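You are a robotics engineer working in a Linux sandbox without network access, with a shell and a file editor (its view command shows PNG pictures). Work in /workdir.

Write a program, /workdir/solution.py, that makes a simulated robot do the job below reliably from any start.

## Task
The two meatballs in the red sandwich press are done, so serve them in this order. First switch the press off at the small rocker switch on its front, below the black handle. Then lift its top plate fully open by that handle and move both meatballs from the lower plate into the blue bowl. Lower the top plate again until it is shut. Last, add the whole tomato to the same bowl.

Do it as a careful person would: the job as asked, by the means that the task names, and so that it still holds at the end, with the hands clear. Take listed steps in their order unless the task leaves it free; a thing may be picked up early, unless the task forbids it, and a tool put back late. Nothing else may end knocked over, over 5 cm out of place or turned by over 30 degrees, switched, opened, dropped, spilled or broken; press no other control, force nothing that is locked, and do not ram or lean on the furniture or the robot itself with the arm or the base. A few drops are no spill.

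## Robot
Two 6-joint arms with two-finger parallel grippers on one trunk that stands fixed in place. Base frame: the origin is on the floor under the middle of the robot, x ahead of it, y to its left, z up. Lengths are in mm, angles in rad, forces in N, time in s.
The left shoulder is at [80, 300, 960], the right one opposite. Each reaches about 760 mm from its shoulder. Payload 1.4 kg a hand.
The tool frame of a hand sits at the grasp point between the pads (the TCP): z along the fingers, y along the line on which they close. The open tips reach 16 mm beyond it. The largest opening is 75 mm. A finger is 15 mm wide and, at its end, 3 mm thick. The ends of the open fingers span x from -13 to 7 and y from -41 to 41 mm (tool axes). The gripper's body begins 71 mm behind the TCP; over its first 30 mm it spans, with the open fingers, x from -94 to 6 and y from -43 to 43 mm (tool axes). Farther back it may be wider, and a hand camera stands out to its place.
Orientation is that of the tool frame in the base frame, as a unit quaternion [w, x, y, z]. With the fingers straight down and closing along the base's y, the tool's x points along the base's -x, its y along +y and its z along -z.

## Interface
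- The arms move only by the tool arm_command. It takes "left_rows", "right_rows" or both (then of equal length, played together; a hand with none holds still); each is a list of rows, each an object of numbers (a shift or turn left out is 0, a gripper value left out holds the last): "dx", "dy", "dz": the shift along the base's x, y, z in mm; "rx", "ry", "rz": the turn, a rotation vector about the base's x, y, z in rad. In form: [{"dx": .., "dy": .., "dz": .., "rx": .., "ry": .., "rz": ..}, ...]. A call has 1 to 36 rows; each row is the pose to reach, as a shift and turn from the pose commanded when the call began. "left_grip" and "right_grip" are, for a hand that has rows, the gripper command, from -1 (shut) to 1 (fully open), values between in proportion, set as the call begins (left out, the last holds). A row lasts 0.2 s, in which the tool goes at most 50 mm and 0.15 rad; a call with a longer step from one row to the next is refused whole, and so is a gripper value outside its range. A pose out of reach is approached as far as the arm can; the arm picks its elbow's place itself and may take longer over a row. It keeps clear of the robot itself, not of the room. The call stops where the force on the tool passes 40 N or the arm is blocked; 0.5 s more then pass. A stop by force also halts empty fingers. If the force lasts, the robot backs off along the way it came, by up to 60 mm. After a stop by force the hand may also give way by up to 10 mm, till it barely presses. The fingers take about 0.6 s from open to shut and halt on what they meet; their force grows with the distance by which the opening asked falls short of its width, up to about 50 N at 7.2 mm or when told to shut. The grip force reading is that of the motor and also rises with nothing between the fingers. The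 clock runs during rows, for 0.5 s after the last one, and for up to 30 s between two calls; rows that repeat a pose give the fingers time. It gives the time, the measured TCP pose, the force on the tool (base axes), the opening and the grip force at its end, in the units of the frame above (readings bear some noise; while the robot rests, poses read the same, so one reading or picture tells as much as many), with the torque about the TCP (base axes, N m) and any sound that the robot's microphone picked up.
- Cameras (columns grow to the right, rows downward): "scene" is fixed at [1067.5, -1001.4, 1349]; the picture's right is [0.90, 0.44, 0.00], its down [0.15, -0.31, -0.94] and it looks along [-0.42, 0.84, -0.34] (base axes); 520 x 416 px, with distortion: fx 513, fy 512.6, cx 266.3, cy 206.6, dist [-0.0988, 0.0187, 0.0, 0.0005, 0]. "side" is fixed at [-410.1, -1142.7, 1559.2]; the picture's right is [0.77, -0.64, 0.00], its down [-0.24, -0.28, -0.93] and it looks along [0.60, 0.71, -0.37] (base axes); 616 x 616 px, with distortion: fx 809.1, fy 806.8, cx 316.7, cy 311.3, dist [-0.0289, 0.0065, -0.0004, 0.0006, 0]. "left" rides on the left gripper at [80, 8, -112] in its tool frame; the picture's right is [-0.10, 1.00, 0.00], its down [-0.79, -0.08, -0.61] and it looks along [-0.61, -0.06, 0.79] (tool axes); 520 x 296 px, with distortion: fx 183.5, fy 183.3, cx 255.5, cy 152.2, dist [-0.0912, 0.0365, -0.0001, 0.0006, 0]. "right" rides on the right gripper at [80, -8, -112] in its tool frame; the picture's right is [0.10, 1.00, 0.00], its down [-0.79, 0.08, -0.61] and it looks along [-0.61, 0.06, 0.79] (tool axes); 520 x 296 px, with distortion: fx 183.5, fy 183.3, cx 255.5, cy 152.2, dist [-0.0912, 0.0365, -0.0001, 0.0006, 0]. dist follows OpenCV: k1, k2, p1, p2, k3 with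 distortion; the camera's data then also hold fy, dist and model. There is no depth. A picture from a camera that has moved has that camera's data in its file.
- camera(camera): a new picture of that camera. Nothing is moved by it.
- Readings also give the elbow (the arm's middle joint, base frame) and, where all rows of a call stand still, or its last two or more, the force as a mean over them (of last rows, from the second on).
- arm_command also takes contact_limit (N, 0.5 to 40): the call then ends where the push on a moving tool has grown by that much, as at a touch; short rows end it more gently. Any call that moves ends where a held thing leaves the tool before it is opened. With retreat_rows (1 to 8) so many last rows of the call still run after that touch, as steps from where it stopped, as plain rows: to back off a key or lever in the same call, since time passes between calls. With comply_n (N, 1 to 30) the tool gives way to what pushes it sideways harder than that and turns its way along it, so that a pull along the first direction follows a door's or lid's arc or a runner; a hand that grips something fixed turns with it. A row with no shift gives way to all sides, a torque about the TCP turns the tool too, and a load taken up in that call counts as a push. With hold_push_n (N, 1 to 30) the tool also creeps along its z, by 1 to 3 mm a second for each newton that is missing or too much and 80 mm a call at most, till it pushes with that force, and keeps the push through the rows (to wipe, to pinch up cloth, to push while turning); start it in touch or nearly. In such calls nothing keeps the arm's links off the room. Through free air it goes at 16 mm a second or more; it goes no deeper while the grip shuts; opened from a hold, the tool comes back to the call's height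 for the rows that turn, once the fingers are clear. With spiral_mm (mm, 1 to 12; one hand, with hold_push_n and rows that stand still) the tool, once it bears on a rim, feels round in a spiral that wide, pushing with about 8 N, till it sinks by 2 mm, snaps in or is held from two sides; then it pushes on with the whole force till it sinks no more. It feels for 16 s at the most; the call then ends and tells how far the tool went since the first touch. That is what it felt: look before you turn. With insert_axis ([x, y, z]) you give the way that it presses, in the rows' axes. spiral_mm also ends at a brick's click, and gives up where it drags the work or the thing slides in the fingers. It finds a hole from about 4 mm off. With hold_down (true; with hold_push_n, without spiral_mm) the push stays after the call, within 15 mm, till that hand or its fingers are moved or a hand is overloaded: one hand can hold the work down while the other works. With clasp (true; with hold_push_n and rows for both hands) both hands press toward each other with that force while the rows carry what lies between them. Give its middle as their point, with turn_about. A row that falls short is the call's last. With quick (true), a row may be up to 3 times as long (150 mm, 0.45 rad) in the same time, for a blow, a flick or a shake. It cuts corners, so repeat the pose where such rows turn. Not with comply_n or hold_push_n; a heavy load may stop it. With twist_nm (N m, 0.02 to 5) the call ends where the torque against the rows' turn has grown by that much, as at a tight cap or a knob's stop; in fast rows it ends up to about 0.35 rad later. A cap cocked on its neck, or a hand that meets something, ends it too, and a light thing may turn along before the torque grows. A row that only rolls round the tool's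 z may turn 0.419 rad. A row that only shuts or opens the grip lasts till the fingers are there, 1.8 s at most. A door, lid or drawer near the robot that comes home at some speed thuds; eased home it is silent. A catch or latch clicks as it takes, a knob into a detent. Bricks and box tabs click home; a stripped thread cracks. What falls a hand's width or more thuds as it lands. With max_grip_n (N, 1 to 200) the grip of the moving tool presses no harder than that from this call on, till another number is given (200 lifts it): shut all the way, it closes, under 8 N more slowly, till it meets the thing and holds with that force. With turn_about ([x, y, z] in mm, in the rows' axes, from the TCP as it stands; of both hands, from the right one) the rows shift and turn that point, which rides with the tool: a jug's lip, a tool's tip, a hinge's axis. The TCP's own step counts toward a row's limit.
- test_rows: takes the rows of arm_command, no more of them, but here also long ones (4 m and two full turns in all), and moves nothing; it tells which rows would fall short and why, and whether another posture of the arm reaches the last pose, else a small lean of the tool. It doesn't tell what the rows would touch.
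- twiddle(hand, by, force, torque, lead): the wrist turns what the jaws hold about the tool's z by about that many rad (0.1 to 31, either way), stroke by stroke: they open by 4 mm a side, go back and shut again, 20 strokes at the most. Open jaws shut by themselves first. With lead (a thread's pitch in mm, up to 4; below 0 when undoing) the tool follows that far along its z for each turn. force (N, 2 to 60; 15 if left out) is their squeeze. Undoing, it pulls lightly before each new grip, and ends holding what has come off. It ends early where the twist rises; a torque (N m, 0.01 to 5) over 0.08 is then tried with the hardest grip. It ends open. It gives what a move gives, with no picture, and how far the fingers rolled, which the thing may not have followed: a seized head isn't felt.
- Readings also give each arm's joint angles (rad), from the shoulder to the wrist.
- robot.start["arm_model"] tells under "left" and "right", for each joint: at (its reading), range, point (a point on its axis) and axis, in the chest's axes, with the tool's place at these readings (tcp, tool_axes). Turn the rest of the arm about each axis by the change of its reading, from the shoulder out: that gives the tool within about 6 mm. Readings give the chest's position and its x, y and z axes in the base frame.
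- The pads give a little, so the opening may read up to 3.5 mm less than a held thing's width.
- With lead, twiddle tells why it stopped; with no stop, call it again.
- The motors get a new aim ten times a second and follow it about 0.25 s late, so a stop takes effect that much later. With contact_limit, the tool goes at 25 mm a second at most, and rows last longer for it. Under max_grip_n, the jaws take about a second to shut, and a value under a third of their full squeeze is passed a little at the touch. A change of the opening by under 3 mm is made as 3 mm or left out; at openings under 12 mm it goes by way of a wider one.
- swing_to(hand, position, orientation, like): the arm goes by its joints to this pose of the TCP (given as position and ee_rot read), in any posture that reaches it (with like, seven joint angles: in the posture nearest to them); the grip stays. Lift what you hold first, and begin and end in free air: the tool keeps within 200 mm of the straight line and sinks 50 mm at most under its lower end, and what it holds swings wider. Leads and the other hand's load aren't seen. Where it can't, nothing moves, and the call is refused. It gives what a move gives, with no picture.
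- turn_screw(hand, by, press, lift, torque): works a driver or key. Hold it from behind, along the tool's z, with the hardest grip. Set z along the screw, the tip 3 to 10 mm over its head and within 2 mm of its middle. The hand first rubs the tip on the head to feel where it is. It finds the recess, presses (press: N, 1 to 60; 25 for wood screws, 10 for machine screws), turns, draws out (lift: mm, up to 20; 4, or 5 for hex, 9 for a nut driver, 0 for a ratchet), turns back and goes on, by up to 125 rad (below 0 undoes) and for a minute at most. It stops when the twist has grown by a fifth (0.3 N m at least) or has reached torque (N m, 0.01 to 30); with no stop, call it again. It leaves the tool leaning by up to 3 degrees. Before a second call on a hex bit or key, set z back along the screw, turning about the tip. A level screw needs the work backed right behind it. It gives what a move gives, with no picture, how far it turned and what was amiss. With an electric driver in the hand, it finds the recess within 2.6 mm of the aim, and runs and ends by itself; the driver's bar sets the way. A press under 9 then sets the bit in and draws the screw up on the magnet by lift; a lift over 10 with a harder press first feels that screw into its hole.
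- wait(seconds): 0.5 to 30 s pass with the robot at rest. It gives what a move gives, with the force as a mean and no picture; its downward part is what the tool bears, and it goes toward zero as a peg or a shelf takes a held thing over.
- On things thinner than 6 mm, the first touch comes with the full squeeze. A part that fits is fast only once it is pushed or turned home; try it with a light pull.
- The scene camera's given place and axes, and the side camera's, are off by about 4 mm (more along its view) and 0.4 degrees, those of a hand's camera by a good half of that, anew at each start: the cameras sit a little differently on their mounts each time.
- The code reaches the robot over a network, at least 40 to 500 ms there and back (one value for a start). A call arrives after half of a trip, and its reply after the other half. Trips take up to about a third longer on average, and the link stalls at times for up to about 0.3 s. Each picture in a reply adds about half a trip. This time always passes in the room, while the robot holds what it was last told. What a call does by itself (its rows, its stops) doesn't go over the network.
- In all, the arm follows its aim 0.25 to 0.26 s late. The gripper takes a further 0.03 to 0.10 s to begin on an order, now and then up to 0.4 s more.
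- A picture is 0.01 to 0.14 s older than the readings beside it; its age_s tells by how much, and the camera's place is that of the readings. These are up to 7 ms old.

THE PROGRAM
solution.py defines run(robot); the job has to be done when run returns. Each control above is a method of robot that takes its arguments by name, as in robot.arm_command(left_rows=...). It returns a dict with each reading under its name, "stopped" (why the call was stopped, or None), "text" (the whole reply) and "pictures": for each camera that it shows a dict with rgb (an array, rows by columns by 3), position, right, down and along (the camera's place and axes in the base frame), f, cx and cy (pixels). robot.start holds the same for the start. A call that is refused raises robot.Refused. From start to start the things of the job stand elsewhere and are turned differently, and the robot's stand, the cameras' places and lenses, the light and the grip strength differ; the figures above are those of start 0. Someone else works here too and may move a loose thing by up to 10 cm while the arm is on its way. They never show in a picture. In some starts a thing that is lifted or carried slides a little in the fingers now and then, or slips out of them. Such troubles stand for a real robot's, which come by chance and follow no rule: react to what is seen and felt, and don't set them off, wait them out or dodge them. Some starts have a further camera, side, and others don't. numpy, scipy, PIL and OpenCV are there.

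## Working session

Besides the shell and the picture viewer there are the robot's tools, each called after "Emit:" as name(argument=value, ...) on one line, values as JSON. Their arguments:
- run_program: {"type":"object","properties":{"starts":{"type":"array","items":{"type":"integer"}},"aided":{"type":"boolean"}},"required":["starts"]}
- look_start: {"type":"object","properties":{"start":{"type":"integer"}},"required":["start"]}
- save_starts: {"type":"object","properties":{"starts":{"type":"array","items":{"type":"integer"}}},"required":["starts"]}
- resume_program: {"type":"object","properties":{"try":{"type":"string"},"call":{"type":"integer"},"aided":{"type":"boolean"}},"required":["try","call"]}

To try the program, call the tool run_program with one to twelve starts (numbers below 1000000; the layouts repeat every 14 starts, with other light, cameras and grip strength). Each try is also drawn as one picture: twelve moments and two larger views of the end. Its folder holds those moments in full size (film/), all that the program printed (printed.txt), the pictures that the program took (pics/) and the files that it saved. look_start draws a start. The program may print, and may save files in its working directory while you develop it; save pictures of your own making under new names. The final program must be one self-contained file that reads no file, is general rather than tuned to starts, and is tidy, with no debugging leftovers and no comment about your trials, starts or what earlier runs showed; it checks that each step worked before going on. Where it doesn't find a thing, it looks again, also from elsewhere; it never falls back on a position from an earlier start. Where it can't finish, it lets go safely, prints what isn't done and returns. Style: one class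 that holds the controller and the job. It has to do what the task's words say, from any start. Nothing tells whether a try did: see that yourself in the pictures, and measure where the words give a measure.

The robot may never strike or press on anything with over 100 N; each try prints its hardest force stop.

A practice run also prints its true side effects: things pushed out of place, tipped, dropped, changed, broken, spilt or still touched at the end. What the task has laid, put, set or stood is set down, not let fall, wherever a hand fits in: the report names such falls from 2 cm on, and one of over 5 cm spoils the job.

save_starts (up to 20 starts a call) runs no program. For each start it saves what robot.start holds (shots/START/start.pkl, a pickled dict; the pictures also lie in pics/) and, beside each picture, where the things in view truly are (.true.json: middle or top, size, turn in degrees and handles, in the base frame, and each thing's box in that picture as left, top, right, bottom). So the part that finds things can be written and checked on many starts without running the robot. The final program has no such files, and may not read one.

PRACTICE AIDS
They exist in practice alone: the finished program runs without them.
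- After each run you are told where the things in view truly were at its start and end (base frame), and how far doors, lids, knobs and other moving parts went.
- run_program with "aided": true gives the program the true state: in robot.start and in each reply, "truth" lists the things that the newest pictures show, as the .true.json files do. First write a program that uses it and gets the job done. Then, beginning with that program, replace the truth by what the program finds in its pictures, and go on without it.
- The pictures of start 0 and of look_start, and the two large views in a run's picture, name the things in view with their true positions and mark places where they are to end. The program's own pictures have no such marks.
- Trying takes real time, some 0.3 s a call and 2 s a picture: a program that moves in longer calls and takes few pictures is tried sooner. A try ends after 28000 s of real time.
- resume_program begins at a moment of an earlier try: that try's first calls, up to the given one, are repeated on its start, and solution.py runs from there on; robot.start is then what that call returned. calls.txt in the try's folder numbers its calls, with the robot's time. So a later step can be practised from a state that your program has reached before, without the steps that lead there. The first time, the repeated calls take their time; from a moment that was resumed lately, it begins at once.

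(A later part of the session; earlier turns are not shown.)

View /workdir/v/ov.png

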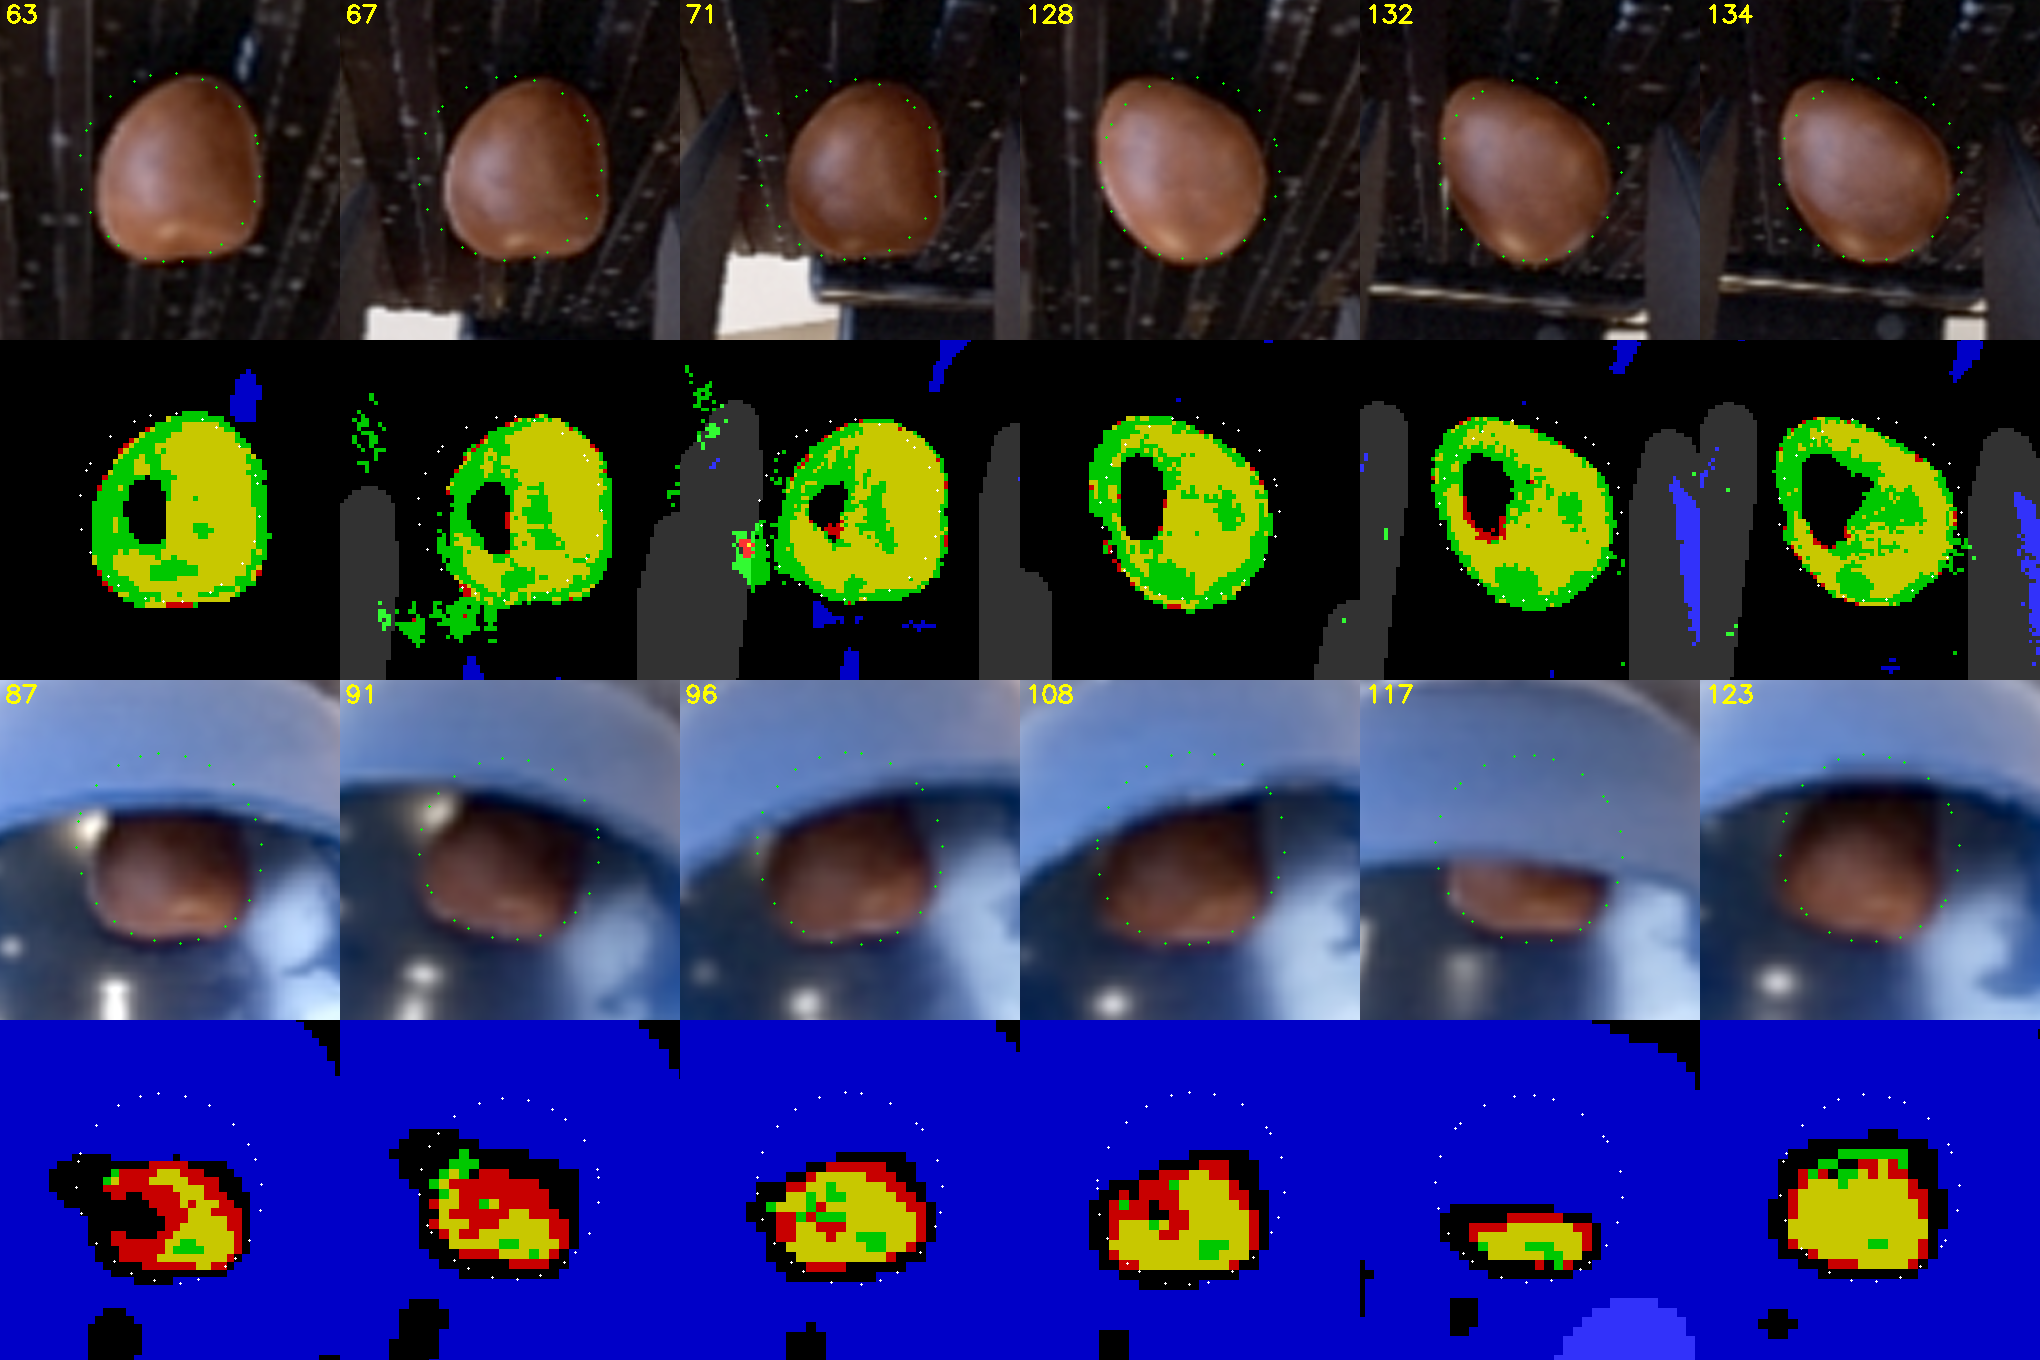

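```bash
cd /workdir; cut -c1-150 runs/007_start4/debug.txt | sed -n '216,$p' | grep -v "look \|None" | cut -c1-130 | tail -95
```

```text
    spot bowl right @press [ 256.7 -163.7   25.5] err [ 3.1  4.1 -2.5]
[164] t=226.4 right n=9 p=[ 435.5  -56.3 1020.6] F=[ 0.5 -0.2 -1.5] w=53.9 f=0.0 
    spot meatball 2 scene @press [ 252.9 -161.7   21.1] err [0.3 4.2 0.1]
[167] t=229.2 right n=7 p=[ 482.7 -157.7  923.4] F=[-3.5  0.1  0.5] w=53.9 f=0.0 
    spot meatball 2 scene @press [ 253.  -161.3   21.1] err [0.4 4.6 0.1]
[170] t=231.5 right n=4 p=[ 432.5 -111.5  872. ] F=[ 6.6  2.4 -0.2] w=53.9 f=0.1 
    spot meatball 2 right @press [134.2 130.6  14.8] err [148.  211.3 -60.2]
   search merit 4.0 cpu 0.6
PLAN pick meatball 1 z [ 45.2  32.1 -83.2] y [-58.1  81.4  -0.1]
[172] t=233.7 right n=3 p=[ 432.3 -111.4  871.8] F=[ 4.4  1.7 -0.8] w=53.9 f=0.1 
[173] t=236.5 right n=10 p=[484.  128.6 898.6] F=[ -9.7 -10.   -2.1] w=53.9 f=0.0 
    spot meatball 1 right @press [-12.  -77.6  75.6] err [1.7 3.1 0.6]
[175] t=238.3 right n=4 p=[495.2 134.8 871.1] F=[-1.5 -2.4  1.1] w=53.9 f=0.1 
    spot meatball 1 right @press [-11.2 -77.3  75.6] err [2.5 3.4 0.6]
[177] t=240.1 right n=4 p=[499.9 136.5 841.8] F=[-6.7 -6.9 -0.2] w=53.9 f=0.0 
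    spot meatball 1 right @press [-11.2 -76.7  76. ] err [2.6 3.9 1. ]
[179] t=241.6 right n=3 p=[506.1 139.1 829.8] F=[-6.5 -7.1 -0.5] w=53.9 f=0.0 
    spot meatball 1 right @press [-11.6 -75.1  75.2] err [2.2 5.6 0.2]
[181] t=245.6 right n=8 p=[509.9 142.7 830.6] F=[1.4 2.5 1.5] w=29.0 f=7.5 
[182] t=248.0 right n=8 p=[488.1 124.8 884.2] F=[ 9.1  9.4 -0.7] w=29.0 f=7.6 
   search merit 16.9 cpu 0.3
PLAN place z [ 30.3  21.9 -92.7] y [-60.3  79.7  -0.9] at [ 5.4  3.8 -4. ] hold [-2.   0.   7.7]
[183] t=251.2 right n=11 p=[ 589.6 -135.6  842.9] F=[7.5 1.8 0.7] w=29.0 f=7.2 
    spot bowl right @press [ 254.6 -166.    26.2] err [ 1.   1.8 -1.8]
[185] t=253.2 right n=5 p=[ 589.6 -132.7  805.8] F=[-7.1 -3.1  0.8] w=29.0 f=7.6 
    spot bowl right @press [ 253.6 -166.2   25.9] err [ 0.   1.6 -2.1]
[187] t=254.8 right n=3 p=[ 605.9 -121.6  802.8] F=[-12.3  -4.5   5.2] w=29.0 f=7.7 
    spot bowl right @press [ 253.7 -166.2   25.9] err [ 0.1  1.6 -2.1]
[189] t=256.6 right n=4 p=[ 613.5 -119.3  797.1] F=[ 2.8  1.  10.3] w=29.0 f=7.4 
    spot bowl right @press [ 254.  -166.2   25.8] err [ 0.4  1.6 -2.2]
[191] t=258.4 right n=4 p=[ 597.  -124.5  765.3] F=[0.4 0.3 0.2] w=29.5 f=5.7 stops so far: 1, the hardest at 40 N stopped in row 
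[192] t=260.2 right n=6 p=[ 597.  -124.5  765.2] F=[-0.1  0.5  0.1] w=29.5 f=6.3 stops so far: 1, the hardest at 40 N 
[193] t=262.7 right n=9 p=[ 485.  -245.3  931.2] F=[ 6.4  0.7 -0.1] w=29.3 f=5.9 stops so far: 1, the hardest at 40 N 
    spot bowl right @press [ 252.2 -178.9   27.1] err [ 2.8  1.9 -0.9]
   search merit 17.6 cpu 0.3
PLAN place z [ 31.3  -1.5 -95. ] y [  2.8 100.   -0.7] at [-0.  0. -5.] hold [-2.   0.   7.7]
[195] t=265.4 right n=7 p=[ 560.5 -136.5  832.5] F=[-9.5 -3.6 -0.4] w=29.3 f=5.6 stops so far: 1, the hardest at 40 N 
    spot bowl right @press [ 251.5 -176.2   26.3] err [ 2.1  4.5 -1.7]
[197] t=267.4 right n=5 p=[ 571.8 -132.8  797.2] F=[-7.9 -2.3  0.7] w=29.3 f=5.8 stops so far: 1, the hardest at 40 N 
    spot bowl right @press [ 249.7 -178.6   27. ] err [ 0.3  2.2 -1. ]
[199] t=268.9 right n=3 p=[ 570.5 -134.   782.2] F=[-7.8 -2.5  1.3] w=29.3 f=5.5 stops so far: 1, the hardest at 40 N 
[201] t=271.1 right n=6 p=[ 570.4 -133.9  782.2] F=[-3.7 -0.7  0.7] w=29.3 f=5.5 stops so far: 1, the hardest at 40 N 
[202] t=273.2 right n=7 p=[ 509.1 -158.   938.5] F=[6.  2.4 1. ] w=29.3 f=5.6 stops so far: 1, the hardest at 40 N 
    spot bowl right @press [ 252.2 -178.4   26.1] err [ 2.8  2.4 -1.9]
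   search merit 17.2 cpu 0.3
PLAN place z [ 26.7  14.3 -95.3] y [-48.6  87.4  -0.5] at [ 1.2  0.8 -4.3] hold [-2.   0.   7.7]
[204] t=275.5 right n=5 p=[ 564.1 -141.4  833.6] F=[-6.5 -2.8  0.7] w=29.3 f=5.2 stops so far: 1, the hardest at 40 N 
    spot bowl right @press [ 250.7 -178.3   26.2] err [ 1.3  2.4 -1.8]
[206] t=277.4 right n=5 p=[ 572.8 -135.3  798.6] F=[ 0.1  0.1 -0.4] w=29.3 f=5.6 stops so far: 1, the hardest at 40 N 
    spot bowl right @press [ 250.  -178.8   25.8] err [ 0.6  1.9 -2.2]
[208] t=278.9 right n=3 p=[ 575.5 -133.9  787.8] F=[-2.7 -1.5  3.5] w=29.3 f=6.0 stops so far: 1, the hardest at 40 N 
    spot bowl right @press [ 249.8 -178.9   26. ] err [ 0.3  1.8 -2. ]
[210] t=280.4 right n=3 p=[ 576.2 -133.4  785.9] F=[-5.2 -2.6  7.2] w=29.3 f=6.5 stops so far: 1, the hardest at 40 N 
    spot bowl right @press [ 249.8 -178.6   25.8] err [ 0.4  2.1 -2.2]
[212] t=282.0 right n=3 p=[ 576.3 -132.9  784.2] F=[-7.3 -3.4 10.6] w=29.3 f=6.0 stops so far: 1, the hardest at 40 N 
    spot bowl right @press [ 249.7 -178.2   25.6] err [ 0.2  2.6 -2.4]
[214] t=283.5 right n=3 p=[ 577.  -132.8  783.5] F=[-11.   -3.9  14.2] w=29.3 f=6.1 stops so far: 1, the hardest at 40 N 
[215] t=285.8 right n=3 p=[ 576.6 -135.4  787.6] F=[ 0.9  0.  -0.1] w=43.3 f=0.0 stops so far: 1, the hardest at 40 N 
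[216] t=288.1 right n=8 p=[ 558.8 -139.3  801.2] F=[ 5.7  1.3 -1.1] w=43.3 f=0.1 stops so far: 1, the hardest at 40 N 
[217] t=289.5 right n=3 p=[ 559.5 -138.9  802.8] F=[6.9 2.  0.2] w=75.0 f=0.0 stops so far: 1, the hardest at 40 N 
[218] t=291.8 right n=8 p=[ 474.5 -121.   899.6] F=[ 6.3  1.8 -0.4] w=75.0 f=0.1 stops so far: 1, the hardest at 40 N 
    spot bowl right @press [ 248.3 -180.7   25.7] err [ 2.8  2.2 -2.3]
[220] t=293.8 right n=5 p=[502.6 -30.  940.7] F=[-8.7 -3.3 -1.5] w=75.0 f=0.0 stops so far: 1, the hardest at 40 N 
[222] t=295.8 right n=5 p=[ 473.8 -119.3  959.1] F=[5.6 2.5 0.7] w=75.0 f=0.0 stops so far: 1, the hardest at 40 N 
    spot bowl right @press [ 248.3 -179.8   25.7] err [ 2.8  3.  -2.3]
[224] t=297.6 right n=4 p=[415.1 -36.6 986.9] F=[ 4.3  2.7 -0.8] w=75.0 f=0.1 stops so far: 1, the hardest at 40 N 
    spot meatball 1 scene @press [ 433.8 -169.7   17. ] err [186.3  -3.7  -2. ]
[227] t=301.4 right n=12 p=[ 561.2 -333.3  955.1] F=[-3.3  1.3 -0.9] w=75.0 f=0.0 stops so far: 1, the hardest at 40 N 
    spot meatball 1 scene @press [ 248.6 -164.6   21.6] err [1.1 1.4 2.6]
[230] t=304.8 right n=10 p=[ 414.1 -119.8  931. ] F=[ 5.9  0.5 -1.2] w=75.0 f=0.0 stops so far: 1, the hardest at 40 N 
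[234] t=307.6 right n=4 p=[ 385.8 -129.5  909.2] F=[5.4 2.6 0.8] w=75.0 f=0.0 stops so far: 1, the hardest at 40 N 
    spot meatball 1 scene @press [ 248.6 -165.2   21.6] err [1.  0.8 2.6]
[237] t=311.1 right n=10 p=[ 457.5 -359.1  998.3] F=[-0.3  0.5  0.4] w=75.0 f=0.1 stops so far: 1, the hardest at 40 N 
    spot meatball 1 right @press [ 249.5 -165.7   21.7] err [2.  0.3 2.7]
    spot meatball 2 scene @press [ 258.3 -187.2   45.6] err [12.6 12.9 24.6]
[240] t=314.1 right n=8 p=[ 477.4 -154.2  974. ] F=[-6.5 -2.6 -0.7] w=75.0 f=0.0 stops so far: 1, the hardest at 40 N 
    spot meatball 2 scene @press [ 258.2 -186.7   45.6] err [12.6 13.4 24.6]
[243] t=316.1 right n=3 p=[ 426.4 -186.   980. ] F=[7.7 1.9 2.2] w=75.0 f=0.1 stops so far: 1, the hardest at 40 N 
    spot meatball 2 right @press [559.5 -18.6  18.7] err [311.9 147.4  -0.3]
   search merit -1104.1 cpu 0.0
Traceback (most recent call last):
  File "/workdir/job.py", line 1269, in serve
    step()
    ~~~~^^
  File "/workdir/job.py", line 1239, in serve_meatballs
    if self.pick(min(waiting, key=lambda name: norm(self.things[name] - self.things["bowl"]))):
       ~~~~~~~~~^^^^^^^^^^^^^^^^^^^^^^^^^^^^^^^^^^^^^^^^^^^^^^^^^^^^^^^^^^^^^^^^^^^^^^^^^^^^^^
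  File "/workdir/job.py", line 1169, in pick
    axes = self.plan_pick(name)
  File "/workdir/dev/wrap.py", line 49, in plan_pick
    a=super().plan_pick(name); print('PLAN pick',name,'z',a[:,2]*100,'y',a[:,1]*100); return a
  File "/workdir/job.py", line 1140, in plan_pick
    raise RuntimeError(f"the {kind_of(name)} is out of reach")
RuntimeError: the meatball is out of reach
Stopped: the meatball is out of reach. Not done: move the meatballs into the bowl; shut the top plate; add the tomato to the bowl;
```

```bash
cd /workdir; cut -c1-150 runs/007_start8/debug.txt | grep -v "look scene\|None" | sed -e 's/lid=.*tool@press/@/' | cut -c1-130 | sed -n '12,32p;60,125p'
```

```text
   search merit 6.6 cpu 0.9
PLAN switch z [ -0.5  96.6 -25.8] y [ -1.1 -25.8 -96.6]
[10] t=17.6 right n=3 p=[408.3 -58.2 917.2] F=[2.3 1.8 0. ] w=0.0 f=0.0 
[11] t=23.1 right n=24 p=[502.6 -44.3 807.3] F=[-1.1 -0.6  4.7] w=0.0 f=0.1 
[12] look right [(113, 0.74)] @ [ 110.2 -224.7   53.2] jump [-0.6  2.4  1. ] [-0.2 -0.4  0.1] mount [0.1 0.4 1.1] 
[13] t=25.1 right n=5 p=[532.1 -21.5 801.8] F=[-2.2 -2.5  2.6] w=0.0 f=0.0 
      lead-rocker [ -0.1 -31.4   8.9] sw 7.0
[14] look right [(100, 0.74)] @ [ 110.2 -186.9   47.6] jump [-0.5  0.9  1.5] [-0.1 -0.  -0. ] mount [0.2 0.4 1.2] 
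[15] t=26.6 right n=3 p=[545.1 -11.8 795.1] F=[-4.2 -2.7  5.5] w=0.0 f=0.1 
      lead-rocker [  0.3 -15.3   1.7] sw 7.0
[16] look right [(99, 0.76)] @ [ 109.4 -170.3   40.3] jump [-1.6  1.4  1.4] [ 0.1 -0.   0.1] mount [0.3 0.4 1.2] c
[17] t=27.8 right n=2 p=[552.4  -7.8 793.6] F=[-2.1 -2.2  3.1] w=0.0 f=0.0 
      lead-rocker [ 0.8 -6.2  1.3] sw 7.0
[18] look right [(91, 0.71)] @ [ 109.8 -162.2   39.2] jump [-1.7  0.4  0.7] [-0.1 -0.1  0. ] mount [0.3 0.4 1.2] c
[19] t=28.9 right n=1 p=[555.3  -6.6 793.9] F=[-3.1 -2.5  3.3] w=0.0 f=0.1 
      lead-rocker [ 1.1 -3.   0.6] sw 7.0
[20] t=29.7 right n=1 p=[558.6  -4.7 793.4] F=[-4.7 -1.7  5. ] w=0.0 f=0.1 
      lead-rocker [1.5 0.5 0.5] sw 7.0
[21] t=32.3 right n=10 p=[560.   -2.7 795.4] F=[-0.6  0.6  1.9] w=0.0 f=0.0 heard: click 
      lead-rocker [0.4 2.7 1.6] sw -7.0
[22] t=33.5 right n=3 p=[544.2 -13.5 787.2] F=[ 1.8  1.  -4.3] w=0.0 f=0.0 
[54] look right [(169, 0.93)] @ [ 116.  -272.3  259.6] jump [ 1.5  3.3 -1.1] [ 0.3 -0.3  0.1] mount [-0.   0.
    spot meatball 1 right @press [-68.1 -64.5  76.1] err [1.6 0.2 1.1]
    spot meatball 2 right @press [107.8  -3.5  76.7] err [ 1.6 -3.5  3.7]
   search merit 3.5 cpu 0.4
PLAN pick meatball 2 z [ 79.5  40.2 -45.5] y [-45.3  89.2  -0.3]
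[55] t=95.1 right n=3 p=[ 471.7  -74.  1008.1] F=[-2.1 -0.9 -0.4] w=53.9 f=0.0 
[56] t=97.8 right n=10 p=[641.6  74.1 903.5] F=[2.8 2.4 0.7] w=53.9 f=0.1 
[57] look right [(39, 0.5)] @ [ 92.9 -44.5 148.7] jump [-5.4  0.7  0.3] [0.  0.3 0.2] mount [0.2 0.5 1.6] cpu
    spot meatball 2 right @press [107.   -1.   73.3] err [ 0.8 -1.1  0.3]
[58] t=99.8 right n=5 p=[662.3  82.  871. ] F=[ 0.8  2.  -0.4] w=53.9 f=0.1 
[59] look right [(39, 0.61)] @ [ 96.3 -23.1 116.5] jump [-3.   1.   1.9] [0.1 0.1 0.2] mount [0.2 0.5 1.6] cp
[60] t=102.5 right n=8 p=[629.   62.9 922.7] F=[11.3  7.1 -1.1] w=53.9 f=0.0 
[61] t=105.1 right n=10 p=[ 625.9 -216.7  932.7] F=[-0.1  0.9 -2. ] w=53.9 f=0.1 
[62] look right [(217, 0.95)] @ [ 315.5 -223.8  183.8] jump [ 1.4  3.  -0.7] [ 0.2 -0.2 -0.3] mount [0.  0.5 
    spot bowl right @press [350.5 -89.5  26.2] err [ 2.3  4.1 -1.8]
[63] t=107.5 right n=7 p=[ 545.8  -75.6 1011.9] F=[4.1 1.2 0.5] w=53.9 f=0.0 
[64] look right [(142, 0.99)] @ [ 157.6 -211.9  264.1] jump [ 2.4 -2.8  1. ] [-0.6 -0.3 -0.3] mount [0.4 0.5 
    spot meatball 1 right @press [-66.3 -64.2  75.6] err [3.5 0.5 0.6]
    spot meatball 2 right @press [109.7  -1.8  75.8] err [ 3.4 -1.9  2.8]
   search merit 3.2 cpu 0.4
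PLAN pick meatball 2 z [ 80.6  38.8 -44.7] y [-42.9  90.3   1. ]
[65] t=109.3 right n=3 p=[ 545.8  -75.5 1011.9] F=[ 0.9  0.5 -1.2] w=53.9 f=0.1 
[66] t=112.0 right n=10 p=[644.5  65.2 905.2] F=[-0.3 -0.8  2.5] w=53.9 f=0.0 
[67] look right [(40, 0.5)] @ [100.7 -46.9 151.1] jump [-2.3  0.6  0.9] [0.  0.1 0.2] mount [0.5 0.5 1.8] cpu
    spot meatball 2 right @press [105.   -0.   73.1] err [-1.3 -0.1  0.1]
[68] t=113.8 right n=5 p=[661.4  76.5 862.8] F=[-8.9 -6.5  1.7] w=53.9 f=0.0 
[69] look right [(40, 0.63)] @ [101.8 -27.5 108.5] jump [0.8 0.4 1.2] [ 0. -0. -0.] mount [0.4 0.5 1.8] cpu 0
[70] t=116.3 right n=8 p=[626.4  59.2 910.6] F=[ 4.4  2.1 -1. ] w=53.9 f=0.1 
[71] t=119.6 right n=13 p=[ 655.1 -297.5  947.3] F=[ 2.3 -0.5  0.9] w=53.9 f=0.0 
[72] look right [(170, 0.98)] @ [ 397.1 -248.3  199.1] jump [-1.4  1.9  2.1] [0.2 0.1 0. ] mount [0.4 0.5 1.7
    spot bowl right @press [349.8 -90.9  25.4] err [ 1.6  2.8 -2.6]
[73] t=122.9 right n=12 p=[ 441.2  -35.7 1003.3] F=[7.1 4.2 2.7] w=53.9 f=0.1 
[74] look right [(165, 1.0)] @ [  65.4 -275.   255.4] jump [ 0.6 -0.3 -0. ] [-0.1 -0.4  0.1] mount [0.4 0.5 1
    spot meatball 1 right @press [-68.2 -63.8  76. ] err [1.5 0.9 1. ]
    spot meatball 2 right @press [106.9  -2.3  76.3] err [ 0.6 -2.4  3.3]
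   search merit 3.5 cpu 0.4
PLAN pick meatball 2 z [ 78.8  40.6 -46.3] y [-45.7  89.    0.2]
[75] t=124.8 right n=3 p=[ 440.8  -35.4 1002.9] F=[5.3 1.9 1.3] w=53.9 f=0.0 
[76] t=127.4 right n=10 p=[642.7  66.7 898.1] F=[-6.8 -5.3  1.1] w=53.9 f=0.0 
[77] look right [(42, 0.55)] @ [ 98.9 -48.4 144.1] jump [-2.2  0.8  0.2] [-0.   0.2  0.1] mount [0.5 0.5 1.8]
    spot meatball 2 right @press [104.5  -2.9  74. ] err [-1.7 -3.   1. ]
[78] t=129.3 right n=5 p=[659.8  74.8 861.4] F=[-8.2 -5.6  1.4] w=53.9 f=0.1 
[79] look right [(33, 0.54)] @ [100.4 -29.4 108.1] jump [-1.7  0.9  2.3] [0.1 0.  0.2] mount [0.5 0.5 1.8] cp
[80] t=131.8 right n=8 p=[627.1  59.  913.7] F=[ 6.7  4.7 -0.9] w=53.9 f=0.2 
[81] t=135.1 right n=13 p=[ 641.7 -294.6  953.1] F=[ 4.1  0.  -0.5] w=53.9 f=0.0 
[82] look right [(162, 0.98)] @ [ 387.8 -255.7  204.5] jump [1.1 2.2 1.3] [ 0.5 -0.1 -0.2] mount [0.5 0.5 1.8
    spot bowl right @press [350.1 -89.9  26.4] err [ 1.8  3.8 -1.6]
[83] t=138.4 right n=12 p=[ 450.6  -18.2 1042. ] F=[ 3.1  0.7 -0.2] w=53.9 f=0.1 
[84] look right [(141, 0.97)] @ [  56.5 -257.3  296.8] jump [ 1.1 -1.5  0.8] [-0.2 -0.2 -0.1] mount [0.6 0.5 
    spot meatball 1 right @press [-69.5 -63.5  75.7] err [0.2 1.2 0.7]
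    spot meatball 2 right @press [107.4  -1.8  75.8] err [ 1.1 -1.8  2.8]
   search merit 3.4 cpu 0.3
PLAN pick meatball 2 z [ 82.1  35.3 -45. ] y [-39.4  91.9   0.2]
[85] t=140.2 right n=3 p=[ 450.5  -18.1 1042. ] F=[ 0.1  0.8 -0.6] w=53.9 f=0.0 
[86] t=143.1 right n=11 p=[640.7  69.3 899.6] F=[1.1 0.3 2.4] w=53.9 f=0.0 
[87] look right [(49, 0.61)] @ [ 95.  -48.2 145.9] jump [-0.   0.4 -0.4] [-0.1 -0.   0. ] mount [0.7 0.5 2. ]
    spot meatball 2 right @press [104.2  -2.5  73.1] err [-2.1 -2.5  0.1]
[88] t=144.9 right n=5 p=[657.4  77.5 856. ] F=[-7.  -5.4  1.3] w=53.9 f=0.0 
[89] look right [(30, 0.6)] @ [ 95.9 -29.9 102.4] jump [-2.2  0.5  0.9] [-0.  -0.1  0.2] mount [0.7 0.5 2. ] 
[90] t=147.4 right n=8 p=[620.1  62.1 900. ] F=[ 2.   0.8 -1.9] w=53.9 f=0.1 
[91] t=150.7 right n=13 p=[ 646.5 -295.2  927.3] F=[-15.8   1.3  -3.4] w=53.9 f=0.0 
[92] look right [(177, 0.98)] @ [ 390.9 -253.3  180.9] jump [2.3 0.9 3.4] [ 0.6 -0.1 -0.2] mount [0.6 0.5 1.9
    spot bowl right @press [349.7 -89.7  25.7] err [ 1.5  4.  -2.3]
[93] t=154.0 right n=12 p=[ 478.3   -7.7 1012.6] F=[10.4  5.7  4.6] w=53.9 f=0.0 
[94] look right [(140, 1.0)] @ [  64.3 -228.2  264.8] jump [ 0.4  0.2 -0.7] [-0.2 -0.1  0.1] mount [0.6 0.5 2
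    spot meatball 1 right @press [-70.3 -63.9  75.5] err [-0.6  0.8  0.5]
```

```bash
cd /workdir/dev; python ov.py 007_start8 1.9 1 57 59 69 89; cp ../v/ov.png ../v/a.png; python ov.py 007_start4 1.9 1 76 78 80 82; python - <<'E'
import cv2,numpy as np
cv2.imwrite('/workdir/v/ov.png',np.vstack([cv2.imread('/workdir/v/a.png'),cv2.imread('/workdir/v/ov.png')]))
E
```

```text
(no output)
```

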